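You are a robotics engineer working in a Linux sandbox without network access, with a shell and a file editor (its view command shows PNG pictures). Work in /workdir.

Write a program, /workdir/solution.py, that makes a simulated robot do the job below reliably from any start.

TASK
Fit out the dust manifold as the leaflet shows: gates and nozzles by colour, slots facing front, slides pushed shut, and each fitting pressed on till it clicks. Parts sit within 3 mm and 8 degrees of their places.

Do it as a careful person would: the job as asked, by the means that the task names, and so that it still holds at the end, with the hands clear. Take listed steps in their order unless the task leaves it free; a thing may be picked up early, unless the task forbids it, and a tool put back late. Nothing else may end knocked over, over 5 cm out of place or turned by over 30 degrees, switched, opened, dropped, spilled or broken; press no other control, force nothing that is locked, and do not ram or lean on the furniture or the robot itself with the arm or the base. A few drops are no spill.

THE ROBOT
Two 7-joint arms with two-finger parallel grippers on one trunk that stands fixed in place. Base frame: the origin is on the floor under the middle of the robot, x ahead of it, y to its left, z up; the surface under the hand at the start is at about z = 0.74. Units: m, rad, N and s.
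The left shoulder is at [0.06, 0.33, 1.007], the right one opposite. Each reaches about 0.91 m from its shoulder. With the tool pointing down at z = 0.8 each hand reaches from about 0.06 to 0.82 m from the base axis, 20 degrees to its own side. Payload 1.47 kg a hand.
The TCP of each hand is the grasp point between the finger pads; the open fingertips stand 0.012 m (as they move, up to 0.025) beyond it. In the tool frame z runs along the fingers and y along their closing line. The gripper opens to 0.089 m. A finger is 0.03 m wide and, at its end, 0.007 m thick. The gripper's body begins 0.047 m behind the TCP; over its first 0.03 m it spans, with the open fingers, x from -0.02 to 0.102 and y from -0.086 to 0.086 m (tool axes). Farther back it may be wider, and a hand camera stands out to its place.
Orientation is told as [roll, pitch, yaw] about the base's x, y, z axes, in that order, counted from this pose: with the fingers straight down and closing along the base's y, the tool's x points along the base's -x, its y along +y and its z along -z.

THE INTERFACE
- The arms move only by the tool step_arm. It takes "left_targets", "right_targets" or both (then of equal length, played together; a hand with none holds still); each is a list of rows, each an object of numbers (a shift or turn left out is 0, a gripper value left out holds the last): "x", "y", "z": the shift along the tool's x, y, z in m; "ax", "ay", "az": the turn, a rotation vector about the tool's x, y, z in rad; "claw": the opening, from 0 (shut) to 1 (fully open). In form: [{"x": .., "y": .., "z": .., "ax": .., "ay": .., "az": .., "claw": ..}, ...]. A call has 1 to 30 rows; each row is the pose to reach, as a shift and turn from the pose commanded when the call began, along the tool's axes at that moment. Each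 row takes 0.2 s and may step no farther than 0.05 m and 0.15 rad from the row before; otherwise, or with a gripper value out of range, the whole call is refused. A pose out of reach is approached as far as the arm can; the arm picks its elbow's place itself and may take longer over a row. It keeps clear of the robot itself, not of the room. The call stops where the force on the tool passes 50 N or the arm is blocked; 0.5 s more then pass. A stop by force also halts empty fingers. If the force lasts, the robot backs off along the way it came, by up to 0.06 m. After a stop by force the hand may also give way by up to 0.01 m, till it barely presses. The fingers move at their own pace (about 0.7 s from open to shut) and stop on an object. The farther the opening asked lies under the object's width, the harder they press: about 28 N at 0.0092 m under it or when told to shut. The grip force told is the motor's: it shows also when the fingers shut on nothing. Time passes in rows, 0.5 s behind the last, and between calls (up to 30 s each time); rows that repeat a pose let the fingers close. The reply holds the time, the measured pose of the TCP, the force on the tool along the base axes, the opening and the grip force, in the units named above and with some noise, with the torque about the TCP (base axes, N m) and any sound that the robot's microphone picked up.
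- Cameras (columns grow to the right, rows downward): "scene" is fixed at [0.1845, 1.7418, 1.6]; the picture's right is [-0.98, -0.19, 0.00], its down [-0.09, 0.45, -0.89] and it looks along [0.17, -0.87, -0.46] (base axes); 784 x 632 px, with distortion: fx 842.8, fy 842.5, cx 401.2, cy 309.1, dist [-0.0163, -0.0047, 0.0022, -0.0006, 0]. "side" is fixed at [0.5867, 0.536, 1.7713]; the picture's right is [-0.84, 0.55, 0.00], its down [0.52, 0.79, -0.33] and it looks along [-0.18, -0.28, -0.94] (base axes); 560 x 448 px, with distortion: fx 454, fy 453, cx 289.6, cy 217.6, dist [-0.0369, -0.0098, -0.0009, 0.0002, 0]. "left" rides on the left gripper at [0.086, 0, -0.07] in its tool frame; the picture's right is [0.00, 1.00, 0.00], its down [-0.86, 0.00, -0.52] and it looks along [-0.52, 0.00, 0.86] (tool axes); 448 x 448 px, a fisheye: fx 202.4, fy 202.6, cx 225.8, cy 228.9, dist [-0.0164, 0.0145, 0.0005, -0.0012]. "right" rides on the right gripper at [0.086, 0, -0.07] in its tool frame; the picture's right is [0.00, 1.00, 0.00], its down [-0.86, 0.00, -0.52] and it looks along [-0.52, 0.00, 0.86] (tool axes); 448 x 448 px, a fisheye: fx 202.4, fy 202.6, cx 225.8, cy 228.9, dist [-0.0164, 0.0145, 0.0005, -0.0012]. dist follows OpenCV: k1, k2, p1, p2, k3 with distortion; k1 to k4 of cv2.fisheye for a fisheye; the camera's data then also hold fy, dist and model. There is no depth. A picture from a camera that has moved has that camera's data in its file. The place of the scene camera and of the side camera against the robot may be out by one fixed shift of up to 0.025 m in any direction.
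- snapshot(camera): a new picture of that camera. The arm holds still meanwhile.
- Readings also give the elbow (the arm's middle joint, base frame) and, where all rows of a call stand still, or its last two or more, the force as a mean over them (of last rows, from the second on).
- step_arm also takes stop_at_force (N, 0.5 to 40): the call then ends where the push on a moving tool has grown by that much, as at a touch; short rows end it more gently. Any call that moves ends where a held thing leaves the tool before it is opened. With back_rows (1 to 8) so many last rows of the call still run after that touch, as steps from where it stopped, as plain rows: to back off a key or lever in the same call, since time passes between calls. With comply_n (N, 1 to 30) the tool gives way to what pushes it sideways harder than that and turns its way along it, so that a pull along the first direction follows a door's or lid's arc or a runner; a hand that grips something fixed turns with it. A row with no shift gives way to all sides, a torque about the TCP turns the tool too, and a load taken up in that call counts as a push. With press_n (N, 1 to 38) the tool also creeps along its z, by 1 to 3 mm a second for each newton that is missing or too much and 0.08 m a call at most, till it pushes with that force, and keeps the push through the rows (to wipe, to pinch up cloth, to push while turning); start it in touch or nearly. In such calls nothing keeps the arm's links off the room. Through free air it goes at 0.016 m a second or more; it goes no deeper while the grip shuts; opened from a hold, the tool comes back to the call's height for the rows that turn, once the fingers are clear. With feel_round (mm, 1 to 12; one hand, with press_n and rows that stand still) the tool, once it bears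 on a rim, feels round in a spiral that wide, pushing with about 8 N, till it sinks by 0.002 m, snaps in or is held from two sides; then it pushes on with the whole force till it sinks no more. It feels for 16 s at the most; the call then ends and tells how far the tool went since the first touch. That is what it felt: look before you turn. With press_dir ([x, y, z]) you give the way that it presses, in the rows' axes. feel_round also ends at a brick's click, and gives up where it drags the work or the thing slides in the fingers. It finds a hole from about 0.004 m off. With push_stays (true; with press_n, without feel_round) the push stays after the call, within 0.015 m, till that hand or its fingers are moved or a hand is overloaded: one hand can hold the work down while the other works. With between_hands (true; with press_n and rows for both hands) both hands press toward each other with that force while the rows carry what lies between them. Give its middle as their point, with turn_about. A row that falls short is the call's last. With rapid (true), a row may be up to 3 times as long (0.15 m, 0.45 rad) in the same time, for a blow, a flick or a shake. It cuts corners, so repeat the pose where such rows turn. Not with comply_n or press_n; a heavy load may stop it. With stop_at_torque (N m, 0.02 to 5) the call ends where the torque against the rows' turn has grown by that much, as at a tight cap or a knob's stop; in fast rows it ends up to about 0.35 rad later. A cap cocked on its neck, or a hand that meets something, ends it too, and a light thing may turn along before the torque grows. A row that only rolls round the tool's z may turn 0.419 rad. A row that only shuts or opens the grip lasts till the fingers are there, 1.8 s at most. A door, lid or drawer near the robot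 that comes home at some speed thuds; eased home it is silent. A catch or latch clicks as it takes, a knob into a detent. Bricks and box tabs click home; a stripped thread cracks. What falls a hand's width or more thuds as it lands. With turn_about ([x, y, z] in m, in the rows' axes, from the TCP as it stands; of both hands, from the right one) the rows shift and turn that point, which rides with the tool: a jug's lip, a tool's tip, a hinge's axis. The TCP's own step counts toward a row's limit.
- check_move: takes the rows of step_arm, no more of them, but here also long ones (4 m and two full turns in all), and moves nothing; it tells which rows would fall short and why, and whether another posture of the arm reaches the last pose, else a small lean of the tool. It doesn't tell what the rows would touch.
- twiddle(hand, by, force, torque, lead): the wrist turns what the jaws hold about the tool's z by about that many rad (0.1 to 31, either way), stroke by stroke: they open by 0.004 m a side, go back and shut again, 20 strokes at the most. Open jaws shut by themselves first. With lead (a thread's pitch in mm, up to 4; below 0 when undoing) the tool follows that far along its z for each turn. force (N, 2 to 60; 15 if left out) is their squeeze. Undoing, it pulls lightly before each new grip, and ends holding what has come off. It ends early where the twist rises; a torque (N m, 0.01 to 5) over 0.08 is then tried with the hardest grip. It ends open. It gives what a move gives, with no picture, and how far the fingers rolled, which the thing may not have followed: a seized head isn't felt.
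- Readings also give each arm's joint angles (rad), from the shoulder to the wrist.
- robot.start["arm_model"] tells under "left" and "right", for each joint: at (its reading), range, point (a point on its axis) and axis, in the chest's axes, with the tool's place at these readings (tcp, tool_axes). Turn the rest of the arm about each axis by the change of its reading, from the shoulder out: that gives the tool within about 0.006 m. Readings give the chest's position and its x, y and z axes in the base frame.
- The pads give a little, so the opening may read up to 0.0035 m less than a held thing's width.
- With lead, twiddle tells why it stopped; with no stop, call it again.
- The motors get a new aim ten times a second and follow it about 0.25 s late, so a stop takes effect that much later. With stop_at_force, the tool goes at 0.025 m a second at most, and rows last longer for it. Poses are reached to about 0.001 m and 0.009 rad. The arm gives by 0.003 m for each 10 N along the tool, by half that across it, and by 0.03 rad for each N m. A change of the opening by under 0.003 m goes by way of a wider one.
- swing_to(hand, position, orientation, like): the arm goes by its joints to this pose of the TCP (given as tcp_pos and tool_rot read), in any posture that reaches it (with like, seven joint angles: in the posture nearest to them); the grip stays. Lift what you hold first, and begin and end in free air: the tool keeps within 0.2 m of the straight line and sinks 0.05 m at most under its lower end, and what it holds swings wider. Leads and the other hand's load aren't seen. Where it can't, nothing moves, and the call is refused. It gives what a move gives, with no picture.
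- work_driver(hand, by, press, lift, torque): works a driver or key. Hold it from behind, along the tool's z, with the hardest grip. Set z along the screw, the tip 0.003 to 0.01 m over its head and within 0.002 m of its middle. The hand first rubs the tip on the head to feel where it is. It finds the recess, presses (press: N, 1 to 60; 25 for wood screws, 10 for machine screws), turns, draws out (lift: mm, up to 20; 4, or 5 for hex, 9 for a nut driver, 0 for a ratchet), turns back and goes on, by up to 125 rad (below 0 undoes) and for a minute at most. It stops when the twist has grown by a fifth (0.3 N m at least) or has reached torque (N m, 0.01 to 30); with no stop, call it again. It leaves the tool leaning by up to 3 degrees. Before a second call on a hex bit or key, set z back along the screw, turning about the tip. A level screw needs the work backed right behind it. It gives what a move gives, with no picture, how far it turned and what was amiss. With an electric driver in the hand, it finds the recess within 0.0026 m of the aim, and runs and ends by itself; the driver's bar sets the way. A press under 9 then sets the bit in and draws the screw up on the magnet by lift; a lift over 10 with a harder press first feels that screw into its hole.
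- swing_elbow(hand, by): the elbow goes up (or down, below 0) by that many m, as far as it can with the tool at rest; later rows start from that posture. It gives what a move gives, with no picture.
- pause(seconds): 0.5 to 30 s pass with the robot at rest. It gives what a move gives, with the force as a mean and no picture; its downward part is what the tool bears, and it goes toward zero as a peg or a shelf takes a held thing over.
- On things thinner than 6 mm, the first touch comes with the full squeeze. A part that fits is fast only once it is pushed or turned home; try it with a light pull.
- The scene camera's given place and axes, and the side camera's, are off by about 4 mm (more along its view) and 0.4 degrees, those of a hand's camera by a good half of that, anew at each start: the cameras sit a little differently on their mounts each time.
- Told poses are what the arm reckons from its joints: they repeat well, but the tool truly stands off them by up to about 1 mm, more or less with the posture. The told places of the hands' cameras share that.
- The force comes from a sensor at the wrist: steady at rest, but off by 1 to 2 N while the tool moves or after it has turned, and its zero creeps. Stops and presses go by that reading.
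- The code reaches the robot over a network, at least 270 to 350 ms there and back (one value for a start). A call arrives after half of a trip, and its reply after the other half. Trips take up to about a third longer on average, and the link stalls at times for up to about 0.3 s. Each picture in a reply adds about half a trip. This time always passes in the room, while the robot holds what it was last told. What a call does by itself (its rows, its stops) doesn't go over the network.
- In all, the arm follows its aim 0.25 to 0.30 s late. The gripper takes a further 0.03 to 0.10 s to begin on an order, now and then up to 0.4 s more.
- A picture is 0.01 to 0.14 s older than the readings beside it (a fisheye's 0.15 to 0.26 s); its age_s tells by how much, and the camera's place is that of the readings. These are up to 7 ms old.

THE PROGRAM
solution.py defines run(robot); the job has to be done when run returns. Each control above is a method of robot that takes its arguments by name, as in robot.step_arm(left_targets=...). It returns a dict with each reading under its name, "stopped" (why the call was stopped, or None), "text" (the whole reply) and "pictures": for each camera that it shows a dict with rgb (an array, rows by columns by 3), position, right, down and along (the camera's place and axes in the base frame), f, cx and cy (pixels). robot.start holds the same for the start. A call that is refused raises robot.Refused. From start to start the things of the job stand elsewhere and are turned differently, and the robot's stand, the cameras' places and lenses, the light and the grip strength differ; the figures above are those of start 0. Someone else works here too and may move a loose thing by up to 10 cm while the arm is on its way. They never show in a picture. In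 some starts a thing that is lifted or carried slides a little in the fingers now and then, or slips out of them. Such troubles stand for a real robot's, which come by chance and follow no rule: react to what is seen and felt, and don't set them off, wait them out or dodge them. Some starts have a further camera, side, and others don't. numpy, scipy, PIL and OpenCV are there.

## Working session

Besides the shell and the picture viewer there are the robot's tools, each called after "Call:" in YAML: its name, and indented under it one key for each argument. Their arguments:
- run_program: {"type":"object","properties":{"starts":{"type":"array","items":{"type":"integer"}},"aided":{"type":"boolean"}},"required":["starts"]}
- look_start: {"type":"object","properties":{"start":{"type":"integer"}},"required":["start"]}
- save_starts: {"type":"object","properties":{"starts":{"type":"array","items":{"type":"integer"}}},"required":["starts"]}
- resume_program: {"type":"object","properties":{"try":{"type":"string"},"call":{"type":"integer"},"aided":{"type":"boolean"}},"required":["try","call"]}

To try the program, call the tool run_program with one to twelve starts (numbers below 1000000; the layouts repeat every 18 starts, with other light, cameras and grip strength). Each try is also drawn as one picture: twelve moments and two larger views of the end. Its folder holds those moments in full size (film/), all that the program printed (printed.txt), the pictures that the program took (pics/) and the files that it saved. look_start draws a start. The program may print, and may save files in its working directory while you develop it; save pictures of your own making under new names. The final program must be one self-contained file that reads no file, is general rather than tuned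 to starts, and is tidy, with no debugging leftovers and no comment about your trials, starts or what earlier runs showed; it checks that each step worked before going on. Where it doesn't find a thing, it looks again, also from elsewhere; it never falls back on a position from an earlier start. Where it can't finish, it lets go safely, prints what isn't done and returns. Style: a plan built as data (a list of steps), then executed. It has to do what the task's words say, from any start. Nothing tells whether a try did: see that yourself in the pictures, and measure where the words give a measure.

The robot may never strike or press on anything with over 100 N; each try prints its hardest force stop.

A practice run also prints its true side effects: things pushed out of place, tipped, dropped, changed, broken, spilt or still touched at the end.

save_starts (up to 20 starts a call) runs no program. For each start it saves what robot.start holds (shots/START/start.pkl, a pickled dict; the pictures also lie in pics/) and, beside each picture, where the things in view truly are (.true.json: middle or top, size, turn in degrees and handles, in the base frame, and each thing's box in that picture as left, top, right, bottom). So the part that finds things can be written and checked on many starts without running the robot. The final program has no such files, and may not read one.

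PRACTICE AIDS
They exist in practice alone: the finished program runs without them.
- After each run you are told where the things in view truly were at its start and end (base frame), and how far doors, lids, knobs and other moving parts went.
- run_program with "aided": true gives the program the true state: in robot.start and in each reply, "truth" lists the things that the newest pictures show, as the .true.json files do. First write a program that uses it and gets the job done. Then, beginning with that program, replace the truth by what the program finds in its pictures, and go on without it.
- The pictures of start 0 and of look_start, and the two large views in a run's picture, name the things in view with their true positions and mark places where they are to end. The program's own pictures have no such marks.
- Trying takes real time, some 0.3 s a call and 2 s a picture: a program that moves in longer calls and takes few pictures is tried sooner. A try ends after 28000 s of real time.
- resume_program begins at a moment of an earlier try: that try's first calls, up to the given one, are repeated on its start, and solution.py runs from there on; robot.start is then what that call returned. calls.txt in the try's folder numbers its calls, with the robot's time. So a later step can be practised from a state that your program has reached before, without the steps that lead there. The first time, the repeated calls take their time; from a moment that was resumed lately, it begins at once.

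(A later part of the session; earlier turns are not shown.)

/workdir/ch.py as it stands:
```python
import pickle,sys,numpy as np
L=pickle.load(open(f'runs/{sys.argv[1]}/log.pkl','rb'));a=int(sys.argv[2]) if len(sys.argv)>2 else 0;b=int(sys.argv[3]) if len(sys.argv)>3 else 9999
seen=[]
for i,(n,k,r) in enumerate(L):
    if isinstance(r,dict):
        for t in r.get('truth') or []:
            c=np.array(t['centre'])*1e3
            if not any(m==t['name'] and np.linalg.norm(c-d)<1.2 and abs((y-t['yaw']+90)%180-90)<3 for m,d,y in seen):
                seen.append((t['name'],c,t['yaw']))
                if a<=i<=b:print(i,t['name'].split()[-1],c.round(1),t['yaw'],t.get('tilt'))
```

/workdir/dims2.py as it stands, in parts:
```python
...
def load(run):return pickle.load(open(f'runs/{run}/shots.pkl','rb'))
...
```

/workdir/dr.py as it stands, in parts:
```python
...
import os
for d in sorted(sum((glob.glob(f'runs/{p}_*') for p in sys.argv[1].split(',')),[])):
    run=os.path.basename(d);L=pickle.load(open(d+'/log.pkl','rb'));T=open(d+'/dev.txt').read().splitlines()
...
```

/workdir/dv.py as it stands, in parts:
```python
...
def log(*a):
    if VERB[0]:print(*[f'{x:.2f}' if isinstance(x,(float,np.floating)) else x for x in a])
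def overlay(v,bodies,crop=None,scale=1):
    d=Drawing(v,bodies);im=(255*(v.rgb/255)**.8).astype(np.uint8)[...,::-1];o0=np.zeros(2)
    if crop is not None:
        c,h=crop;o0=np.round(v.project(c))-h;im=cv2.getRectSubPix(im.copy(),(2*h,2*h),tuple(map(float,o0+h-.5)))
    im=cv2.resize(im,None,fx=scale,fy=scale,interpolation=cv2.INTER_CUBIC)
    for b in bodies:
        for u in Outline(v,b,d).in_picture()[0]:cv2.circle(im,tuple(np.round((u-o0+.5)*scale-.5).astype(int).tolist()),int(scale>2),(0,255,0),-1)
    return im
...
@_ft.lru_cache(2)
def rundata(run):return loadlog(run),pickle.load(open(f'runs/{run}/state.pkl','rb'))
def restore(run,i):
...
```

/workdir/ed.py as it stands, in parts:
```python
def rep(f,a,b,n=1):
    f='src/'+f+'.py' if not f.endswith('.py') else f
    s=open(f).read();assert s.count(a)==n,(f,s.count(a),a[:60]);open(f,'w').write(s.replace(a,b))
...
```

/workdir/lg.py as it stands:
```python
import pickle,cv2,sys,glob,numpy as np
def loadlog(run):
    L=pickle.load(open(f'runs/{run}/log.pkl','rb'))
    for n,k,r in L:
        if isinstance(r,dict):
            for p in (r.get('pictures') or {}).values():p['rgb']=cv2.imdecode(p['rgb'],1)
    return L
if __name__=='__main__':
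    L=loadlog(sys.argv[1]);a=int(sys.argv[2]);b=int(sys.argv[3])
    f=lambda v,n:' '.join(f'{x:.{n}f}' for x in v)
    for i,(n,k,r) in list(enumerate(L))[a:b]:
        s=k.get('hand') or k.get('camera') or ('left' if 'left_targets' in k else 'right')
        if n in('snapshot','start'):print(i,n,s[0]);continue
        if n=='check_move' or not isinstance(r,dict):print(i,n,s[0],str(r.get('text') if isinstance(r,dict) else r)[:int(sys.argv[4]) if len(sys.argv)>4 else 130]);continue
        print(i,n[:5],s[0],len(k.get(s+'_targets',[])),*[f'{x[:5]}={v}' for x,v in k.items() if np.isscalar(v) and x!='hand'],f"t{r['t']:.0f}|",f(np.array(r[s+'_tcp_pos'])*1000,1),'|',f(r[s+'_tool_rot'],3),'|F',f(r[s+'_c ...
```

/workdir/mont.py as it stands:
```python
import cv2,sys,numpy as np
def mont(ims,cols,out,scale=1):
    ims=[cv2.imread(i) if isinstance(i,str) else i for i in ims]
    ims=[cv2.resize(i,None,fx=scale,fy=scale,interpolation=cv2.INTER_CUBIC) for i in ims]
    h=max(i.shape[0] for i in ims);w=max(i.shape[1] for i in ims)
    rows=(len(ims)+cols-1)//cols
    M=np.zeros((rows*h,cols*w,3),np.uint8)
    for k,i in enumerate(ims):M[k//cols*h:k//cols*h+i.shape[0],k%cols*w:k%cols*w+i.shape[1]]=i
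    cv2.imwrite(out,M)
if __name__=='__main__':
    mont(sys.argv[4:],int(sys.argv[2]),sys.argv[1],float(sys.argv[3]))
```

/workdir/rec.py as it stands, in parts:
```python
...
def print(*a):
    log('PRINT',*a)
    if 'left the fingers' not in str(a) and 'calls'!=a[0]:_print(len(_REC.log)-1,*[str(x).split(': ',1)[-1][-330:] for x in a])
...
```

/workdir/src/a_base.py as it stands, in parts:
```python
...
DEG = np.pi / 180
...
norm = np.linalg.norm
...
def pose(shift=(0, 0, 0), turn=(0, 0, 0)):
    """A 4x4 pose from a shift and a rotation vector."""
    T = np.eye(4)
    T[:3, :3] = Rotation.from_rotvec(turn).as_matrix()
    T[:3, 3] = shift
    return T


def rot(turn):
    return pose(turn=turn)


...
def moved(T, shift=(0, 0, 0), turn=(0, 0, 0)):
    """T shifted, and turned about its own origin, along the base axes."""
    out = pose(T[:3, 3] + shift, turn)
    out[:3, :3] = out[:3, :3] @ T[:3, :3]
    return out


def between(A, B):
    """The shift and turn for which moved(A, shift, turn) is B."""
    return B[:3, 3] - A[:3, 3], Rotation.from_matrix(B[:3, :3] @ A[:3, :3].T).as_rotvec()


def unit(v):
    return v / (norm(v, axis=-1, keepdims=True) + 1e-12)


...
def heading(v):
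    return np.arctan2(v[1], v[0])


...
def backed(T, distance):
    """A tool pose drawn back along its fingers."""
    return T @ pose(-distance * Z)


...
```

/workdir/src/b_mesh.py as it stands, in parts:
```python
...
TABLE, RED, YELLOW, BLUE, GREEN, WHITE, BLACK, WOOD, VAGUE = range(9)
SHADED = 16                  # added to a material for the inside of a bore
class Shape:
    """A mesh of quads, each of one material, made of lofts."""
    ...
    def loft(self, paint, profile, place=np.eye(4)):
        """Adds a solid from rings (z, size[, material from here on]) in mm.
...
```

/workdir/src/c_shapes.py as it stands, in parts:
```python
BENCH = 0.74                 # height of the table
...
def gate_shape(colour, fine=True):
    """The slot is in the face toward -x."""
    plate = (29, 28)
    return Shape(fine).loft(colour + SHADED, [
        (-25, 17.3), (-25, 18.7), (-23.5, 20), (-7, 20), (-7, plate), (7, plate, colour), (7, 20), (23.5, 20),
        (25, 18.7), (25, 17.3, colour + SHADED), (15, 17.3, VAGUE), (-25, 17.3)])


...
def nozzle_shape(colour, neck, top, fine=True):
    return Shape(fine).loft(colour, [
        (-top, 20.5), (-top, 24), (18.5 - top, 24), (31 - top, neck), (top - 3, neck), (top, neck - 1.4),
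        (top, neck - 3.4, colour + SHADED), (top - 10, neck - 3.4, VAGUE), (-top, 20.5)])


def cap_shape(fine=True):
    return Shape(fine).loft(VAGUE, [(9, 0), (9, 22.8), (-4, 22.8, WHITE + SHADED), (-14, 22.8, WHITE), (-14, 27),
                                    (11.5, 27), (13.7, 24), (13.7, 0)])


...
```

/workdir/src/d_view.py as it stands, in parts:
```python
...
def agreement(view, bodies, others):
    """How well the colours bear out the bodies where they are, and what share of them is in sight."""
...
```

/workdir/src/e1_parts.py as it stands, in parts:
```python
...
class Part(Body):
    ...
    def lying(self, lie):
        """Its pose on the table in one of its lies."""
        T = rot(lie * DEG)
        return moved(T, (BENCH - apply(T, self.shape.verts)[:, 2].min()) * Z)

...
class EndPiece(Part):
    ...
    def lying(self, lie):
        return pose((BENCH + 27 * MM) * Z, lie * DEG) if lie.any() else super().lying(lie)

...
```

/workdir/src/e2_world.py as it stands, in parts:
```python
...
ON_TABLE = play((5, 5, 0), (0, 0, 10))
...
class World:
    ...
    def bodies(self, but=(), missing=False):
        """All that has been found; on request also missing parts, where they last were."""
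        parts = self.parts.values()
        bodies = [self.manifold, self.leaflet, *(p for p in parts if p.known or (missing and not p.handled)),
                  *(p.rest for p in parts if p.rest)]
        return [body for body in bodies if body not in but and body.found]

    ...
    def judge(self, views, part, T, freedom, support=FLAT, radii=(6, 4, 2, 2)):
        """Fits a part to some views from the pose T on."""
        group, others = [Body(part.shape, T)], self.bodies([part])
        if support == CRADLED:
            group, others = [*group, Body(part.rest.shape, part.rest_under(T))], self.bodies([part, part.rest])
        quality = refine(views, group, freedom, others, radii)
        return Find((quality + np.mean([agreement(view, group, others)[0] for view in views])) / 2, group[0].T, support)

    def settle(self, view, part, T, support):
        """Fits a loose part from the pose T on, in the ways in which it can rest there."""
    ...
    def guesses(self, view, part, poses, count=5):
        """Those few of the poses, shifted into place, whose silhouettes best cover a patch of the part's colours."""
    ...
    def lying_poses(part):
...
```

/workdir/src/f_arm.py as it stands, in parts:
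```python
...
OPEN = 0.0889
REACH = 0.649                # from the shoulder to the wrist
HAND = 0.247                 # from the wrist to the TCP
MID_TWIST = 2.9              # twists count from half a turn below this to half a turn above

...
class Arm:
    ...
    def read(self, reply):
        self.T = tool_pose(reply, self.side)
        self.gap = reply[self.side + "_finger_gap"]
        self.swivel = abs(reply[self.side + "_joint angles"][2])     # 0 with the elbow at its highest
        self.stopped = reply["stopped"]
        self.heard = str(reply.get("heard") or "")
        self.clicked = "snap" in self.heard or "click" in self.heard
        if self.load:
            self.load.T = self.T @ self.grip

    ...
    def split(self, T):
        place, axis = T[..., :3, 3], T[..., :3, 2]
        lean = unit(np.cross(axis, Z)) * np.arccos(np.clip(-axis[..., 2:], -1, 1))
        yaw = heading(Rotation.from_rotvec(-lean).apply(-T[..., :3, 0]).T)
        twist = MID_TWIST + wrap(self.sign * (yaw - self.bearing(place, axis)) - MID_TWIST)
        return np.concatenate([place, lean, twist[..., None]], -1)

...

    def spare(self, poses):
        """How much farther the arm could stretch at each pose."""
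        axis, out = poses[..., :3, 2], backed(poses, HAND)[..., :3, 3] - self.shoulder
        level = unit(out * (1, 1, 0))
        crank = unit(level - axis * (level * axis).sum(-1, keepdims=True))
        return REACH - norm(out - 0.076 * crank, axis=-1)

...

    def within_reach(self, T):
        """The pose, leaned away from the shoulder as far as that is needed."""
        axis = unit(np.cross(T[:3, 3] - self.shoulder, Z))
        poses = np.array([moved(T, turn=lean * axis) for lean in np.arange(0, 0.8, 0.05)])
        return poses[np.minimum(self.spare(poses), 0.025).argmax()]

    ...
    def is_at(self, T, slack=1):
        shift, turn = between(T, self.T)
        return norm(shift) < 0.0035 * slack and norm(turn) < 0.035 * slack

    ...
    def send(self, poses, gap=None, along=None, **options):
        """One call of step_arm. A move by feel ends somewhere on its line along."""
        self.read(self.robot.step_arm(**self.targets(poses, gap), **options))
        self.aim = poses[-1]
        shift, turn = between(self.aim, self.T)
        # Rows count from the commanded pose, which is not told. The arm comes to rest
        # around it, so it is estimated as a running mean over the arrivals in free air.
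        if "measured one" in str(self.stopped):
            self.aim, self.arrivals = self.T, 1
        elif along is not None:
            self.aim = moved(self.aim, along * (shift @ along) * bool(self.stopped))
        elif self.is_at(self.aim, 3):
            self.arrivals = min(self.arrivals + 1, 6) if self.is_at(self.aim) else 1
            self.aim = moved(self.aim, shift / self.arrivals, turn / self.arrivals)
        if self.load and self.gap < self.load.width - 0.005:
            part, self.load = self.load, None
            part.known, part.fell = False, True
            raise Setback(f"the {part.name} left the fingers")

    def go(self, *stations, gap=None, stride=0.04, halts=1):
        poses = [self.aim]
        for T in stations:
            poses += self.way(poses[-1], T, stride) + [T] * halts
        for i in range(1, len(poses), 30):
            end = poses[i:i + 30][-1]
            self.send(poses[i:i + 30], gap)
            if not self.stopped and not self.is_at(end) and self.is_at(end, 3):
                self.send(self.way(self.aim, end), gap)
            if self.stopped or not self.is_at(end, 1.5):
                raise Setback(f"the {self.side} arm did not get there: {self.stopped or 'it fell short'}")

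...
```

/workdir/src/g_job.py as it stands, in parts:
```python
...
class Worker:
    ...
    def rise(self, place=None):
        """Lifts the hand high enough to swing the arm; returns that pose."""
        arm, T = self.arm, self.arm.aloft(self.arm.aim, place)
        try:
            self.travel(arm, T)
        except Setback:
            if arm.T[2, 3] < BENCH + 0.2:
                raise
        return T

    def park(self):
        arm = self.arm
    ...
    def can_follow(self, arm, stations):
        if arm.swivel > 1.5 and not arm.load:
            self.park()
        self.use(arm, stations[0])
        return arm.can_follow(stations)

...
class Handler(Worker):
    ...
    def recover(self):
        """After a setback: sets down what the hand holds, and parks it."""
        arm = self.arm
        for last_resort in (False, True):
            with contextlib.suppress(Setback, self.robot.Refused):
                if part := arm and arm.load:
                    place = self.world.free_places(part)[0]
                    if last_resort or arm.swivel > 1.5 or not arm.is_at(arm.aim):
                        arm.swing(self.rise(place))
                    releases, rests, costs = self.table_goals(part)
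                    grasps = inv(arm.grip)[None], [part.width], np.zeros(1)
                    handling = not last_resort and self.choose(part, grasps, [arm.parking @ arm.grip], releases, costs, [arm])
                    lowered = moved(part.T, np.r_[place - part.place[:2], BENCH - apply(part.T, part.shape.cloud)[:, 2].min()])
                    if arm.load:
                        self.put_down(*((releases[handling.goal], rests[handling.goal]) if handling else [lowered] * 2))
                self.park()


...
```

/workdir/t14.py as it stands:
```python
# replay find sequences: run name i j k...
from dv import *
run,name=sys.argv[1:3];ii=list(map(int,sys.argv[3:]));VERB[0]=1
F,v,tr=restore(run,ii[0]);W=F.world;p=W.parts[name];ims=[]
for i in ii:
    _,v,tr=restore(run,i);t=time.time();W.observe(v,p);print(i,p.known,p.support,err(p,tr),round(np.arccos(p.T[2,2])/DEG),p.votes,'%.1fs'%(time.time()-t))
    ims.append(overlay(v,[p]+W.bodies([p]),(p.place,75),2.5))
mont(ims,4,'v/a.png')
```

```bash
cd /workdir && cat > q7.py <<'E'
from dv import *
L=pickle.load(open('runs/011_start22/log.pkl','rb'))
for i in (99,100,101,102,103):
    n,k,r=L[i];rows=k['left_targets'];print(i,len(rows),np.array(list(rows[0].values())).round(3),np.array(list(rows[-1].values())).round(3),r['stopped']);
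print(L[100][2]['text'][:300]);print(L[102][2]['text'][:300])
Q=np.load('v/q.npy');q,sp,out,ax,el=Q[:,:7],Q[:,7:14],Q[:,14:17],Q[:,17:20],Q[:,20:]
level=unit(out*(1,1,0));crank=unit(level-ax*(level*ax).sum(-1,keepdims=True));w=out-0.076*crank;d=norm(w,axis=1)
a,b=0.298,0.351
elev=np.arcsin(w[:,2]/d)-np.arccos(np.clip((b*b+d*d-a*a)/(2*b*d),-1,1))-0.223
inp=np.pi/2+elev-np.arctan2((ax*level).sum(1),-ax[:,2])
true=q[:,5]*np.cos(q[:,4]);ok=abs(q[:,2])<0.5
for lo in np.arange(-.4,1.6,.2):
    s=ok&(inp>lo)&(inp<lo+.2)
    if s.any():print(round(lo,1),s.sum(),np.percentile(true[s]-inp[s],[5,50,95]))
E
python q7.py
```

```text
99 20 [ 0.01 -0.   -0.01 -0.   -0.   -0.  ] [ 0.14  0.28 -0.02 -0.02  0.    0.08  0.85] None
100 15 [ 0.01 -0.   -0.02 -0.   -0.   -0.  ] [-0.16 -0.12 -0.21  0.01 -0.53 -0.1 ] None
101 6 [ 0.  0.  0.  0.  0. -0.] [-0. -0.  0.  0.  0. -0.] None
102 6 [ 0.  0.  0.  0.  0. -0.] [ 0.  0.  0.  0.  0. -0.] None
103 6 [ 0. -0.  0.  0.  0. -0.] [-0. -0.  0.  0.  0. -0.] None
t: 246.2
left_tcp_pos: [0.6414, 0.0372, 0.8921]
left_tool_rot: [-0.035, 0.529, 3.08]
left_contact_force: [-0.2, -0.2, -0.1]
left_torque: [0.03, -0.04, 0.01]
left_finger_gap: 0.076
left_grip_force: 0.0
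left_joint angles: [1.054, 1.4, -1.724, 1.063, -1.635, -1.257, 3.06]
left_elbow: [0.2471, 0.1059, 1
t: 250.6
left_tcp_pos: [0.6416, 0.0372, 0.8922]
left_tool_rot: [-0.035, 0.529, 3.08]
left_contact_force: [0.0, -0.1, 0.0]
left_mean force: [-0.18, 0.01, -0.21]
left_torque: [0.02, -0.01, 0.0]
left_finger_gap: 0.076
left_grip_force: 0.2
left_joint angles: [1.054, 1.4, -1.724, 1.063, -1.635, -1.257, 3
-0.4 5 [0.2  0.29 0.35]
-0.2 15 [0.   0.13 0.19]
0.0 80 [0.   0.01 0.05]
0.2 93 [-0.04  0.    0.03]
0.4 428 [-0.02  0.    0.  ]
0.6 787 [-0.02  0.    0.  ]
0.8 1308 [-0.03 -0.    0.  ]
1.0 1411 [-0.03 -0.    0.  ]
1.2 323 [-0.03 -0.    0.  ]
1.4 6 [-0.04 -0.03  0.02]
```

```bash
cd /workdir && cat > x1.py <<'E'
def run(robot):
    def show(t,r):print(t,np.round(r['left_tcp_pos'],3),r['left_tool_rot'],np.round(r['left_joint angles'],2),r['stopped'])
    show('start',robot.start)
    print(robot.check_move(left_targets=[dict(x=0)])['text'][:400])
    print(robot.check_move(left_targets=[dict(z=-0.1)])['text'][:400])
    print(robot.check_move(left_targets=[dict(z=-0.1,az=0.5)])['text'][:400])
    print(robot.check_move(left_targets=[dict(z=-0.1,az=-0.5)])['text'][:400])
    show('a',robot.step_arm(left_targets=[dict(z=-0.01*k,az=0.1*k) for k in (1,2,3)]))
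    show('b',robot.step_arm(left_targets=[dict(z=-0.01*k,az=-0.1*k) for k in (1,2,3,4,5,6)]))
E
(echo "import numpy as np"; cat x1.py) > solution.py
```

```text
(no output)
```

Call:
resume_program:
  try: "011_start22"
  call: 100

```text
start 22: the program ran to its end; ended at 251 s after 6 calls; force stops 0; side effects: none; picture: runs/012_start22/film.png
truly, at the start (base frame, m): gate slide middle [0.562, 0.105, 0.751], turned 47.0 degrees; gate slide middle [0.659, 0.099, 0.751], turned -22.0 degrees; gate slide middle [0.555, -0.061, 0.751], turned -153.0 degrees; blast gate middle [0.629, 0.236, 0.765], turned -65.0 degrees; hose nozzle middle [0.616, -0.159, 0.769], turned -97.0 degrees; blast gate middle [0.598, 0.443, 0.765], turned -128.0 degrees; hose nozzle middle [0.644, -0.075, 0.767], turned -56.0 degrees; blast gate middle [0.53, 0.292, 0.765], turned -87.0 degrees; hose nozzle middle [0.535, -0.368, 0.765], turned 175.0 degrees; pipe end cap middle [0.753, 0.367, 0.773], turned 37.0 degrees; vacuum hose cuff middle [0.707, -0.273, 0.773], turned 47.0 degrees
truly, at the end (base frame, m): gate slide middle [0.562, 0.105, 0.751], turned 47.0 degrees; gate slide middle [0.659, 0.1, 0.751], turned -22.0 degrees; gate slide middle [0.555, -0.061, 0.751], turned -153.0 degrees; blast gate middle [0.74, 0.135, 0.839], turned -90.0 degrees; hose nozzle middle [0.616, -0.159, 0.769], turned -97.0 degrees; blast gate middle [0.74, 0.04, 0.839], turned -90.0 degrees; hose nozzle middle [0.647, -0.107, 0.767], turned -69.0 degrees; blast gate middle [0.629, -0.047, 0.765], turned 134.0 degrees; hose nozzle middle [0.535, -0.368, 0.765], turned 175.0 degrees; pipe end cap middle [0.753, 0.367, 0.773], turned 37.0 degrees; vacuum hose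 cuff middle [0.707, -0.273, 0.773], turned 47.0 degrees; pipe rest middle [0.707, -0.273, 0.746], turned -57.0 degrees; leaflet middle [0.978, -0.094, 0.873], turned -80.0 degrees; pipe rest middle [0.753, 0.367, 0.746], turned -72.0 degrees
start [0.642 0.037 0.892] [-0.035, 0.529, 3.081] [ 1.05  1.4  -1.72  1.06 -1.64 -1.26  3.06] None
every row is in reach
every row is in reach
every row is in reach
left hand would fall short: row 1 (row 1: joint 7 at its end (1 is at the shoulder); short by 0.098 m and 0.489 rad; another posture of the arm reaches the last pose)
a [0.626 0.037 0.918] [-0.196, 0.49, 2.74] [ 1.1   1.35 -1.73  1.13 -1.67 -1.28  2.73] None
b [0.609 0.038 0.95 ] [-0.002, 0.528, -3.138] [ 1.13  1.4  -1.91  1.19 -1.57 -1.42  3.06] None
```

```bash
cd /workdir && cat > e1.py <<'E'
from ed import *
f='src/f_arm.py'
rep(f,"        elif self.is_at(self.aim, 3):\n","        else:\n")
rep(f,"not self.is_at(end) and self.is_at(end, 3):","not self.is_at(end) and self.is_at(end, 6):")
rep(f,'''        self.swivel = abs(reply[self.side + "_joint angles"][2])     # 0 with the elbow at its highest
''','''        joints = reply[self.side + "_joint angles"]
        self.swivel = abs(joints[2])     # 0 with the elbow at its highest
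        self.contorted = max(self.swivel, abs(joints[4])) > 1.5 or joints[5] < -0.1
''')
span(f,'    def spare(self, poses):','    def within_reach','''    def wrist(self, poses):
        """Where the wrist is at each pose, from the shoulder."""
        axis, out = poses[..., :3, 2], backed(poses, HAND)[..., :3, 3] - self.shoulder
        level = unit(out * (1, 1, 0))
        return out - CRANK * unit(level - axis * (level * axis).sum(-1, keepdims=True))

    def spare(self, poses):
        """How much farther the arm could stretch at each pose."""
        return UPPER_ARM + FOREARM - norm(self.wrist(poses), axis=-1)

    def bend(self, poses):
        """How far the wrist is bent at each pose. Held straight, it may flip over."""
        axis, wrist = poses[..., :3, 2], self.wrist(poses)
        span = norm(wrist, axis=-1)
        dip = np.arccos(np.clip((FOREARM ** 2 + span ** 2 - UPPER_ARM ** 2) / (2 * FOREARM * span), -1, 1)) + 0.223
        return np.arccos(wrist[..., 2] / -span) - dip - np.arctan2((axis * unit(wrist * (1, 1, 0))).sum(-1), -axis[..., 2])

    def strain(self, poses):
        """How awkward each pose is for the arm, coming from where it is; infinite out of reach."""
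        values, spare = self.split(poses), self.spare(poses)
        near = np.maximum(0.30 - norm((backed(poses, HAND)[..., :3, 3] - self.shoulder)[..., :2], axis=-1), 0)
        twist, lean = abs(values[..., 6] - np.pi), norm(values[..., 3:6], axis=-1)
        excess = (0.05 - spare) / 0.03, near / 0.08, (twist - 2.8) / 0.25, (0.35 - self.bend(poses)) / 0.18
        cost = 2 * lean ** 2 + (np.maximum(excess, 0) ** 2).sum(0) + 0.05 * abs(values[..., 6] - self.split(self.aim)[6])
        return np.where((spare < 0.008) | (twist > 3.25) | (lean > 1.1) | (near > 0.15), np.inf, cost)

''')
rep(f,'''REACH = 0.649                # from the shoulder to the wrist
HAND = 0.247                 # from the wrist to the TCP
''','''UPPER_ARM, FOREARM = 0.298, 0.351
CRANK, HAND = 0.076, 0.247   # from the wrist across to the tool's axis, and along that to the TCP
''')
f='src/g_job.py'
rep(f,"if arm.swivel > 1.5 and not arm.load:","if arm.contorted and not arm.load:")
rep(f,"if last_resort or arm.swivel > 1.5 or not arm.is_at(arm.aim):","if last_resort or arm.contorted:")
span(f,'''        except Setback:
            if arm.T[2, 3] < BENCH + 0.2:''','''        return T

    def park''','''        except Setback:
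            if arm.T[2, 3] < BENCH + 0.2:
                lifts = [moved(arm.aim, between(arm.aim, T)[0] * (share, share, 1)) @ rot(roll * Z)
                         for roll in (0, 0.5, -0.5, 1.2, -1.2) for share in (0, 0.3)]
                arm.go(next((lift for lift in lifts if arm.can_follow([lift])), T))
''')
E
cat ed.py; python e1.py; grep -n "REACH" src/*.py; sed -n 18,32p src/g_job.py; awk '$1>=235 && $1<=425' runs/011_start30/dev.txt | cut -c1-150 | head -70
```

```text
def rep(f,a,b,n=1):
    f='src/'+f+'.py' if not f.endswith('.py') else f
    s=open(f).read();assert s.count(a)==n,(f,s.count(a),a[:60]);open(f,'w').write(s.replace(a,b))
def span(f,a,b,new):
    f='src/'+f+'.py';s=open(f).read();assert s.count(a)==1,(f,s.count(a),a);i=s.index(a);j=s.index(b,i+1) if b else len(s);open(f,'w').write(s[:i]+new+s[j:])
src/f_arm.py:4:REACH = 0.649                # from the shoulder to the wrist
src/f_arm.py:72:        return REACH - norm(out - 0.076 * crank, axis=-1)
    def rise(self, place=None):
        """Lifts the hand high enough to swing the arm; returns that pose."""
        arm, T = self.arm, self.arm.aloft(self.arm.aim, place)
        try:
            self.travel(arm, T)
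        except Setback:
            if arm.T[2, 3] < BENCH + 0.2:
                raise
        return T

    def park(self):
        arm = self.arm
        if arm and not arm.is_at(arm.parking):
            self.rise()
            arm.swing(arm.parking)
235 lost hose cuff 0.93
235  see red nozzle 0.83 [0.12 0.2 0] -0.52 0
235 found hose cuff 0.69 [692.3 -219.0 773.0] [-1.0 0 -0] 1
238  at grasp red nozzle 0.89 [0.65 0.14 0] 0.07 None
242  manifold off [0.43 -0.4 -0.85]
242  held 0.87 [-0.36 0.07 0.12] [-0.07 -0.18 0.01] 0.87 [-0.45 0.17 0.63] [0 -0.96 0]
244  left [-0.27 0.28 -6.6] 
245  press 13 3.63 
246  press 19 2.33 snap
250  manifold off [0.35 -0.4 -0.95]
250 SEATED red nozzle 0.86 [0.28 -0.48 2.5] [0.01 0.03 0.04]
252  plan left 1.86 158 [-0.09 -0.34 0.4] [0 -0.35 0.39] [-5.2 0 33.2] 34.00
254  see yellow nozzle 0.87 [-0.04 -0.24 0] 0.98 0
257  at grasp yellow nozzle 0.91 [0.35 -0.38 0] -0.23 None
260 PRINT press on the yellow nozzle: the yellow nozzle left the fingers
266 found yellow nozzle 0.74 [749.1 -166.0 767.0] [-0 0 -1.0] 0
268  plan right 7.67 199 [0.5 -0.49 2.4] [-0.57 -0.33 1.8] [-1.9 0 -29.2] 48.00
270  see yellow nozzle 0.66 [-0.52 -0.91 0] -1.44 0
270 lost yellow nozzle 0.86
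276 found yellow nozzle 0.86 [749.4 -165.5 761.7] [-0.98 -0 -0.21] 0
278  plan right 6.40 121 [0.22 -0.14 3.7] [0.04 -0 2.1] [-7.9 0 -23.5] 48.00
280  see yellow nozzle 0.55 [-0.93 0.5 0] 1.12 0
280 lost yellow nozzle 0.68
302 found yellow nozzle 0.80 [749.1 -164.4 765.1] [0.28 0.95 0.16] 2
304  plan right 4.20 183 [-0.44 -0.36 4.9] [0.62 -0.62 6.0] [11.6 0 28.7] 34.00
306  see yellow nozzle 0 [0 0 0] 0.00 2
306 lost yellow nozzle 0.64
313 found yellow nozzle 0.79 [748.7 -167.2 765.4] [-0.76 0.64 0.1] 2
315  plan right 5.29 795 [0.41 -0.11 2.1] [0 -1.0 0.74] [9.9 -0 3.1] 48.00
317  see yellow nozzle 0 [0 0 0] 0.00 2
317 lost yellow nozzle 0.64
317 found yellow nozzle 0.70 [749.7 -164.0 767.0] [-0 0 -1.0] 0
320  plan right 7.67 204 [0.6 -0.35 2.1] [-0.57 -0.33 1.8] [-1.9 0 -29.2] 48.00
322  see yellow nozzle 0.56 [-1.0 -2.3 0] 0.94 0
322 lost yellow nozzle 0.90
332 found yellow nozzle 0.71 [759.1 -170.1 767.0] [0 0 1] 0
334  plan right 2.66 80 [0.45 -0.27 2.2] [0.26 -0.45 3.2] [7.6 0 32.1] 34.00
336 lost yellow nozzle 0.30
336 lost blue nozzle 0.46
336 PRINT press on the yellow nozzle: the yellow nozzle could not be taken
342 found blue nozzle 0.98 [697.3 -348.8 765.0] [0 0 1] 0
345 found yellow nozzle 0.72 [760.9 -160.3 767.0] [0 0 1.0] 0
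347  plan right 2.75 88 [0.51 -0.13 1.9] [0.26 -0.45 3.2] [7.6 0 32.1] 34.00
349 lost yellow nozzle 0.27
349 lost blue nozzle 0.31
352 found blue nozzle 0.96 [696.9 -348.8 765.0] [0 0 1] 0
358 found yellow nozzle 0.74 [749.5 -165.1 767.0] [-0 0 -1.0] 0
360  plan right 7.67 215 [0.61 -0.34 2.1] [-0.57 -0.33 1.9] [-1.9 0 -29.2] 48.00
362  see yellow nozzle 0.64 [-0.83 -1.6 0] 0.37 0
362 lost yellow nozzle 0.89
371 found yellow nozzle 0.70 [749.6 -165.9 767.0] [-0 0 -1] 0
373  plan right 7.68 219 [0.6 -0.36 2.2] [-0.57 -0.33 1.9] [-1.9 0 -29.2] 48.00
375  see yellow nozzle 0.65 [-0.67 -1.3 0] -0.24 0
375 lost yellow nozzle 0.89
388 found yellow nozzle 0.72 [749.5 -164.5 767.0] [-0 0 -1] 0
390  plan right 7.69 217 [0.6 -0.35 2.1] [0.66 -0 5.0] [-1.9 0 -29.2] 48.00
392  see yellow nozzle 0.68 [-0.31 -0.17 0] -1.29 0
392 lost yellow nozzle 0.90
401 found yellow nozzle 0.70 [759.4 -170.5 767.0] [0 0 1.0] 0
403  plan right 2.67 80 [0.45 -0.26 2.2] [0.26 -0.45 3.2] [7.6 0 32.1] 34.00
405 lost yellow nozzle 0.28
414 found yellow nozzle 0.69 [749.7 -165.3 767.0] [-0 0 -1.0] 0
416  plan right 7.70 218 [0.5 -0.49 2.4] [0.66 -0 5.0] [-1.9 0 -29.2] 48.00
418  see yellow nozzle 0.63 [-1.0 -1.2 0] -1.92 0
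418 lost yellow nozzle 0.90
418 PRINT press on the yellow nozzle: the yellow nozzle could not be takenTraceback (most recent call last):
  File "/workdir/e1.py", line 10, in <module>
    span(f,'    def spare(self, poses):','    def within_reach','''    def wrist(self, poses):
    ~~~~^^^^^^^^^^^^^^^^^^^^^^^^^^^^^^^^^^^^^^^^^^^^^^^^^^^^^^^^^^^^^^^^^^^^^^^^^^^^^^^^^^^^^^
            """Where the wrist is at each pose, from the shoulder."""
            ^^^^^^^^^^^^^^^^^^^^^^^^^^^^^^^^^^^^^^^^^^^^^^^^^^^^^^^^^
    ...<23 lines>...
    
    
    ''')
    ^^^^
  File "/workdir/ed.py", line 5, in span
    f='src/'+f+'.py';s=open(f).read();assert s.count(a)==1,(f,s.count(a),a);i=s.index(a);j=s.index(b,i+1) if b else len(s);open(f,'w').write(s[:i]+new+s[j:])
                       ~~~~^^^
FileNotFoundError: [Errno 2] No such file or directory: 'src/src/f_arm.py.py'
```

```bash
cd /workdir && sed -i "s|    f='src/'+f+'.py';s=open|    f='src/'+f+'.py' if not f.endswith('.py') else f;s=open|" ed.py && python - <<'E'
s=open('e1.py').read()
i=s.index('rep(f,"        elif');j=s.index("span(f,'    def spare")
exec(s[:i]+s[j:])
E
grep -n "REACH" src/*.py; python ch.py 011_start30 255 470 | cut -c1-200; python t14.py 011_start30 "yellow nozzle" 266 270 358 362 371 375 388 392 | grep -v "^found\|^lost\|^ see"
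```

```text
259 nozzle [ 674. -110.  797.] -120.0 0
260 nozzle [ 751. -165.  767.] -117.0 180
465 nozzle [ 750. -164.  767.] -117.0 180
466 nozzle [ 751. -164.  797.] -117.0 180
467 nozzle [606.  -5. 821.] 107.0 102
469 nozzle [607.  -5. 762.] 107.0 102
266 True 0 (array([-1.91, -1.01,  0.  ]), 0) 180 [0.] 2.8s
270 False 0 (array([-1.91, -1.01,  0.  ]), 0) 180 [0.] 4.1s
358 True 0 (array([-1.5 , -0.14,  0.  ]), 0) 180 [0.] 2.5s
362 False 0 (array([-1.5 , -0.14,  0.  ]), 0) 180 [0.] 5.3s
371 True 0 (array([-1.44, -0.89,  0.  ]), 0) 180 [0.] 4.3s
375 False 0 (array([-1.44, -0.89,  0.  ]), 0) 180 [0.] 6.3s
388 True 0 (array([-1.48,  0.48,  0.  ]), 0) 180 [0.] 5.4s
392 False 0 (array([-1.48,  0.48,  0.  ]), 0) 180 [0.] 6.4s
```

View /workdir/v/a.png

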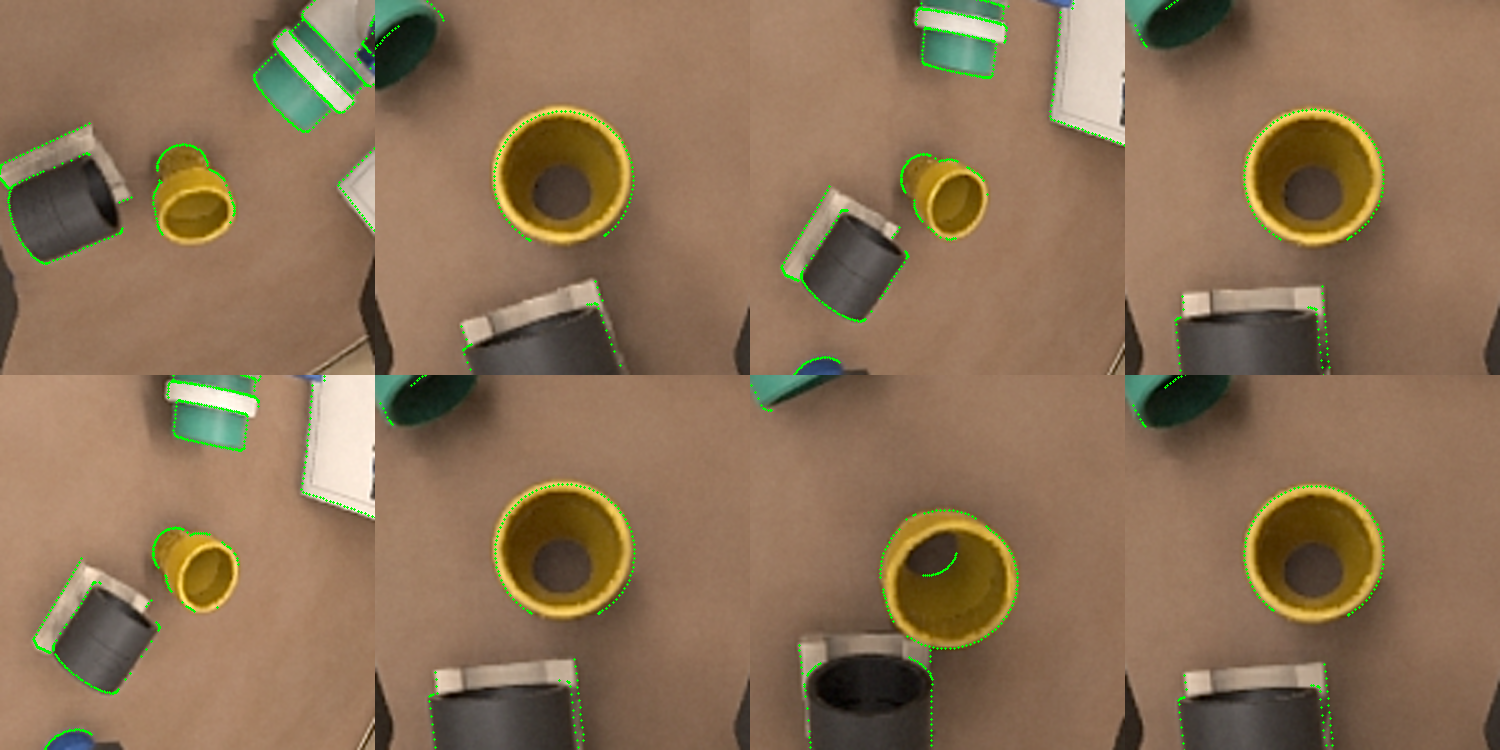

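```bash
cd /workdir && cat > t16.py <<'E'
from dv import *
def mk(r0,h,inner,colour=YELLOW,neck=17,top=27):
    return Shape().loft(colour, [
        (-top, 20.5), (-top, r0),(h-top,24), (18.5 - top, 24), (31 - top, neck), (top - 3, neck), (top, neck - 1.4),
        (top, neck - 3.4, colour + SHADED), (top - 10, neck - 3.4, VAGUE), *([(10-top,20.5,colour+SHADED)] if inner else []),(-top, 20.5)])
run='011_start30'
cases=[]
for i in (252+2,257,266,270,358,362,371,375,388,392):
    F,v,tr=restore(run,i);p=F.world.parts['yellow nozzle']
    T=p.T if i<260 else pose((.7505,-.165,.767),np.pi*Y)
    cases.append((F,v,p,T))
for a in ((24,.01,0),(23.3,1,0),(22.8,1.5,0),(22.8,3,0),(22.2,3,0),(22.8,1.5,1),(22.8,3,1)):
    sh=mk(*a);o=[]
    for F,v,p,T in cases:
        p.shape=sh;f=F.world.judge([v],p,T,ON_TABLE);o.append((f.score,norm(f.T[:3,3]-T[:3,3])*1e3))
    o=np.array(o);print(a,o[:,0],o[:,1].round(1))
E
python t16.py
```

```text
(24, 0.01, 0) [0.86 0.9  0.76 0.62 0.73 0.61 0.71 0.61 0.76 0.61] [0.3 0.6 1.7 2.7 0.9 2.7 0.5 2.6 0.9 2.5]
(23.3, 1, 0) [0.88 0.92 0.77 0.61 0.77 0.63 0.72 0.63 0.75 0.62] [0.6 0.3 1.7 2.4 0.9 2.3 0.8 2.3 1.  2.2]
(22.8, 1.5, 0) [0.87 0.91 0.77 0.62 0.79 0.63 0.71 0.63 0.73 0.63] [0.9 0.6 1.6 2.3 0.9 2.2 0.5 2.2 0.9 2. ]
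(22.8, 3, 0) [0.86 0.91 0.8  0.65 0.79 0.66 0.74 0.66 0.72 0.65] [1.3 0.8 1.6 1.9 0.8 1.8 1.3 1.9 0.8 1.7]
(22.2, 3, 0) [0.86 0.89 0.8  0.65 0.79 0.66 0.74 0.66 0.76 0.65] [1.7 1.2 1.6 1.9 0.8 1.8 1.3 1.9 0.8 1.7]
(22.8, 1.5, 1) [0.87 0.91 0.77 0.62 0.79 0.63 0.71 0.63 0.73 0.63] [0.9 0.6 1.6 2.3 0.9 2.2 0.5 2.2 0.9 2. ]
(22.8, 3, 1) [0.86 0.91 0.8  0.65 0.79 0.66 0.74 0.66 0.72 0.65] [1.3 0.8 1.6 1.9 0.8 1.8 1.3 1.9 0.8 1.7]
```

```bash
cd /workdir && python - <<'E'
s=open('t16.py').read()
s=s.replace("""Shape().loft(colour, [
        (-top, 20.5),""","""Shape().loft(colour+SHADED if inner else VAGUE, [(14-top,20.5),
        (-top, 20.5,colour),""").replace("*([(10-top,20.5,colour+SHADED)] if inner else []),(-top, 20.5)","(14-top,20.5)").replace("((24,.01,0),(23.3,1,0),(22.8,1.5,0),(22.8,3,0),(22.2,3,0),(22.8,1.5,1),(22.8,3,1))","((24,.01,1),(23.3,1,1),(23.3,2,1))")
s+='''
ims=[];sh=mk(23.3,1,1)
for F,v,p,T in cases[2:6]:
    p.shape=sh;f=F.world.judge([v],p,T,ON_TABLE);p.T=f.T;ims.append(overlay(v,[p],(p.place,40),5))
mont(ims,4,'v/a.png')
'''
open('t16.py','w').write(s)
E
python t16.py
```

```text
(24, 0.01, 1) [0.86 0.9  0.79 0.75 0.77 0.78 0.76 0.76 0.77 0.77] [0.3 0.6 1.5 1.2 1.  1.3 1.3 1.4 1.1 1.5]
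(23.3, 1, 1) [0.88 0.92 0.79 0.75 0.79 0.76 0.73 0.71 0.77 0.72] [0.6 0.3 1.5 1.2 0.8 1.3 1.3 1.5 1.1 1.6]
(23.3, 2, 1) [0.87 0.92 0.79 0.74 0.79 0.74 0.74 0.71 0.77 0.71] [0.8 0.4 1.5 1.1 0.8 1.3 1.2 1.4 1.  1.5]
```

View /workdir/v/a.png

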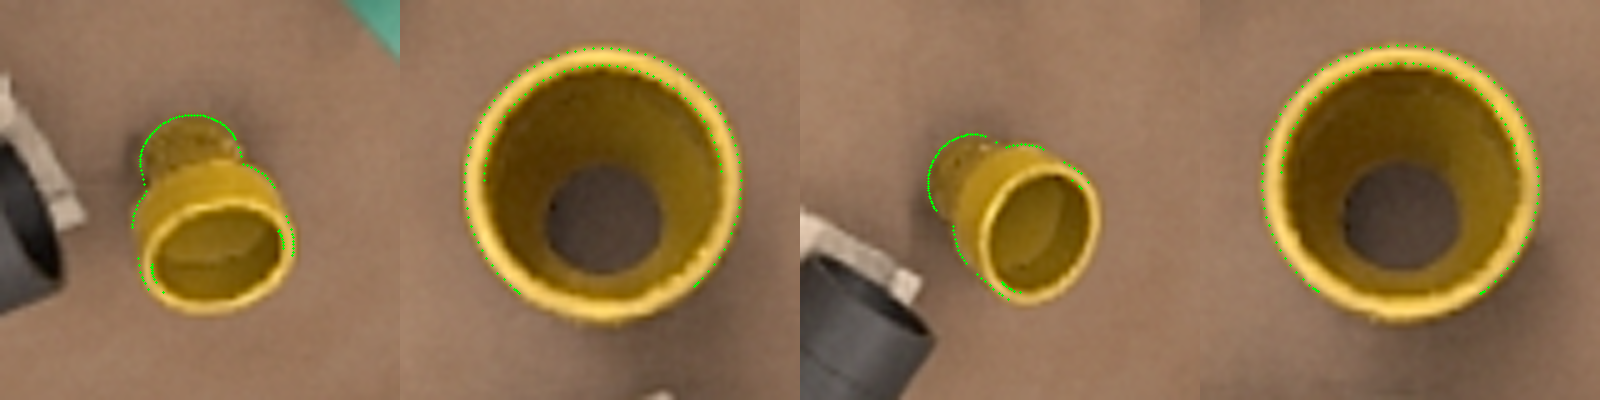

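```bash
cd /workdir && cat > e2.py <<'E'
from ed import *
span('c_shapes','''    return Shape(fine).loft(colour, [
        (-top, 20.5)''','''

def cap_shape''','''    return Shape(fine).loft(colour + SHADED, [
        (14 - top, 20), (-top, 20, colour), (-top, 24), (18.5 - top, 24), (31 - top, neck), (top - 3, neck),
        (top, neck - 1.4), (top, neck - 3.4, colour + SHADED), (top - 10, neck - 3.4, VAGUE), (14 - top, 20)])
''')
E
python e2.py; cat > t17.py <<'E'
# slides: estimated droop vs truth
from dv import *
import os,re
out=[]
for d in sorted(sum((glob.glob(f'runs/{p}_*') for p in sys.argv[1].split(',')),[])):
    run=os.path.basename(d);L=pickle.load(open(d+'/log.pkl','rb'));S=pickle.load(open(d+'/state.pkl','rb'))
    for l in open(d+'/dev.txt'):
        if ' held ' not in l:continue
        i=int(l.split()[0]);s=S[i]
        if 'slide' not in s['load']:continue
        x=[float(v) for v in l.split('held')[1].replace('[',' ').replace(']',' ').split()]
        T=s['T']@s['grip'];tr=L[i][2].get('truth');t=min([t for t in tr if 'slide' in t['name']],key=lambda t:norm(T[:3,3]-t['centre']))
        out.append((run[4:],i,round(x[7]-x[0],2),x[0],x[12],((t['centre']-T[:3,3])*1e3).round(1),t.get('tilt',t.get('tilted')),round(np.arccos(-s['T'][2,2])/DEG)))
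print(t)
print(len(out))
for o in sorted(out,key=lambda o:-o[2])[:22]:print(*o)
print()
for o in sorted(out,key=lambda o:-o[2])[22:]:
    if abs(o[4])>2 or (o[6] or 0)>1.5:print(*o)
E
python t17.py 009,010,011
```

```text
{'name': 'gate slide', 'centre': [0.547, 0.239, 0.875], 'size': [0.044, 0.059, 0.022], 'yaw': 90.0, 'tilt': 160, 'foot_top_z': [0.854, 0.895]}
77
start19 130 0.49 0.48 32.0 [ 0.6  0.7 -8.6] 18 0
start7 112 0.29 0.55 25.6 [ -1.1   0.5 -10.6] 24 0
start6 117 0.1 0.81 -1.8 [-0.8  0.4 -0.2] 0 0
start23 198 0.09 0.83 2.7 [ 1.3  0.3 -2.2] 4 10
start30 132 0.09 0.8 2.2 [ 0.3  0.5 -2.3] 4 0
start28 118 0.08 0.79 3.3 [ 0.1  0.8 -0.5] 0 10
start31 173 0.08 0.89 -1.4 [ 0.6 -1.2  0.1] 0 0
start31 245 0.08 0.87 -1.4 [-0.1 -0.6  0.5] 0 0
start33 230 0.08 0.74 16.2 [-3.3  0.2 -8.7] 160 0
start10 113 0.07 0.7 3.1 [-0.2  1.2  0.3] 0 10
start18 176 0.07 0.81 -1.8 [ 1.3  0.2 -0.6] 0 0
start18 144 0.06 0.83 -1.7 [ 0.7 -0.1  0. ] 0 0
start19 217 0.06 0.83 -7.2 [ 1.5  0.1 -0.4] 0 30
start21 165 0.06 0.85 -1.6 [ 2.2  0.1 -0.2] 0 0
start16 115 0.05 0.89 -1.8 [-0.4  0.3 -0.2] 0 0
start24 273 0.05 0.78 -1.5 [ 0.9  0.1 -0. ] 0 0
start10 138 0.04 0.88 -1.6 [0.3 0.1 0.4] 0 0
start11 180 0.04 0.84 -1.7 [-0.6 -0.7 -0.6] 0 0
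start16 139 0.04 0.89 -1.3 [0.5 1.3 0.1] 0 10
start19 152 0.04 0.91 -1.5 [1.2 0.2 0.3] 0 10
start20 132 0.04 0.92 -1.6 [-0.1  0.2  0.5] 0 10
start7 162 0.04 0.88 -1.4 [0.1 0.1 0. ] 0 0

start24 177 0.04 0.88 0.61 [0.4 0.6 0.3] 2 0
start11 129 0.02 0.84 2.3 [ 0.7 -0.2 -1.7] 4 0
start23 137 0.02 0.88 -2.1 [-1.4  0.5 -6.3] 13 30
start24 220 0.02 0.94 0.32 [ 1.5  0.5 -1.1] 2 0
start25 271 0.0 0.92 -2.8 [-0.4  0.2 -0.3] 0 30
```

```bash
cd /workdir && awk '$1>=200 && $1<=330' runs/011_start33/dev.txt | cut -c1-150 | grep -v "manifold off\|enter"| head -40;python ch.py 011_start33 200 330 | cut -c1-200 | head -12
```

```text
204 found yellow gate's slide 0.81 [518.7 292.3 751.0] [0 0 1.0] 0
206  plan left 3.16 6 [0 -0 3.0] [0 -0 3.3] [-36.5 -0 15.6] 44.00
208  see yellow gate's slide 0.59 [-0.76 -1.5 0] 0.89 0
208 lost yellow gate's slide 0.79
211 found yellow gate's slide 0.73 [517.1 288.3 751.0] [0 0 1.0] 0
213  plan left 2.99 8 [0 -0 3.1] [0 -0 3.3] [-36.5 -0 15.6] 44.00
215  see yellow gate's slide 0.67 [0.73 -0.44 0] -0.64 0
215 lost yellow gate's slide 0.90
218 found yellow gate's slide 0.73 [517.8 287.4 751.0] [0 0 1.0] 0
220  plan left 2.94 6 [0 -0 0.01] [0 -0 0.19] [-36.5 0 15.6] 44.00
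223  see yellow gate's slide 0.71 [0.23 -0.1 0] -0.14 0
223 lost yellow gate's slide 0.96
223 found yellow gate's slide 0.77 [519.8 287.1 751.0] [0 0 1] 0
226  at grasp yellow gate's slide 0.79 [-0.18 0.06 0] -0.05 None
230  held 0.74 [-0.18 -0.01 -0.13] [-0.03 -0.02 0.03] 0.82 [0.18 -0 8.8] [-0 16.2 0]
261 PRINT shut the yellow gate with a slide: the yellow gate's slide did not go into its slot
264  plan left 0.94 2 [-0 0 1.2] [0 -0 0.77] [-36.7 0 15.4] 44.00
274 found yellow gate's slide 0.78 [499.8 247.3 751.0] [0 0 1.0] 0
276  plan left 0.92 4 [0 -0 0.75] [0 0 0.19] [-36.5 0 15.6] 44.00
278  see yellow gate's slide 0.75 [0.17 -0.58 0] 1.14 0
281  at grasp yellow gate's slide 0.75 [-0.1 -0.32 0] -0.50 None
284 PRINT shut the yellow gate with a slide: the yellow gate's slide left the fingers
286 PRINT Not done: shut the yellow gate with a slide; shut the blue gate with a slide; press on the red nozzle; press on the yellow nozzle; press on 
286 PRINT calls 287 pics 50 cpu 129
228 slide [517. 288. 772.] 85.0 160
229 slide [547. 239. 875.] 90.0 160
231 slide [573. 239. 840.] 90.0 160
232 slide [585. 239. 840.] 90.0 159
242 slide [580. 239. 838.] 90.0 158
244 slide [573. 239. 842.] 90.0 158
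245 slide [584. 239. 841.] 90.0 158
249 slide [572. 240. 839.] 90.0 158
251 slide [586. 240. 840.] 90.0 158
254 slide [573. 238. 841.] 90.0 158
255 slide [583. 239. 840.] 90.0 158
259 slide [573. 239. 837.] 90.0 158
```

```bash
cd /workdir && cat > t18.py <<'E'
from dv import *
run='011_start33';ims=[]
for i in (204,208,211,215,218,223,274,278):
    F,v,tr=restore(run,i);W=F.world;p=W.parts["yellow gate's slide"];p.known=False;p.views=[]
    t=min([t for t in tr if 'slide' in t['name']],key=lambda t:-t.get('tilt',0))
    gs=W.guesses(v,p,list(W.lying_poses(p)))
    print(i,t['centre'],t['yaw'],t.get('tilt'),[(round(np.arccos(f.T[2,2].clip(-1,1))/DEG),round(heading(f.T[:,0])/DEG),round(float(f.score),2)) for f in (W.settle(v,p,*g) for g in gs)])
    fs=[]
    for yaw in (t['yaw']-90,t['yaw']+90):
        T=pose((*t['centre'][:2],0),yaw*DEG*Z)@p.lying(p.lies[2]);fs.append(W.judge([v],p,T,ON_TABLE))
    f=max(fs,key=lambda f:f.score);p.T=f.T;print('   true',[round(float(f.score),2) for f in fs],f.T[:3,3]*1e3,round(heading(f.T[:,0])/DEG),agreement(v,[p],W.bodies([p])))
    ims.append(overlay(v,[p],(p.place,62),3))
mont(ims,4,'v/a.png')
E
python t18.py | sed 's/np.float..//g'
```

```text
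204 [0.517, 0.288, 0.742] 85.0 160 [(0, -13, 0.81), (159, -16, 0.64), (159, 180, 0.6), (0, 165, 0.74), (159, -98, 0.69)]
   true [0.63, 0.6] [516.51 280.58 760.84] 176 ((0.8615384615384616), (1.0))
208 [0.517, 0.288, 0.742] 85.0 160 [(159, 0, 0.64), (0, -4, 0.65), (159, 176, 0.52), (0, 178, 0.6), (159, -21, 0.49)]
   true [0.51, 0.51] [518.42 290.1  760.84] 175 ((0.718995775039226), (1.0))
211 [0.517, 0.288, 0.742] 85.0 160 [(159, 177, 0.63), (0, -5, 0.73), (159, -3, 0.69), (0, 175, 0.68)]
   true [0.56, 0.68] [524.41 288.21 760.84] -4 ((0.9045813200409755), (1.0))
215 [0.517, 0.288, 0.742] 85.0 160 [(159, 0, 0.64), (0, -4, 0.64), (159, 179, 0.49), (0, 178, 0.61), (159, -19, 0.51)]
   true [0.53, 0.59] [524.   289.71 760.84] 0 ((0.8616817967217761), (1.0))
218 [0.517, 0.288, 0.742] 85.0 160 [(159, 176, 0.61), (159, -3, 0.68), (0, -5, 0.73), (0, 176, 0.69), (159, 168, 0.62)]
   true [0.56, 0.69] [525.01 286.88 760.84] -6 ((0.9269565989377471), (1.0))
223 [0.517, 0.288, 0.742] 85.0 160 [(0, -5, 0.77)]
   true [0.54, 0.46] [505.4  291.21 760.84] 175 ((0.6701237381808991), (1.0))
274 [0.499, 0.245, 0.742] 120.0 160 [(0, 29, 0.78), (159, 29, 0.61), (159, -150, 0.58)]
   true [0.53, 0.61] [497.59 243.19 760.84] 29 ((0.8130201506134648), (1.0))
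278 [0.499, 0.245, 0.742] 120.0 160 [(0, 30, 0.75)]
   true [0.5, 0.46] [493.68 239.09 760.84] -150 ((0.632560410050259), (1.0))
```

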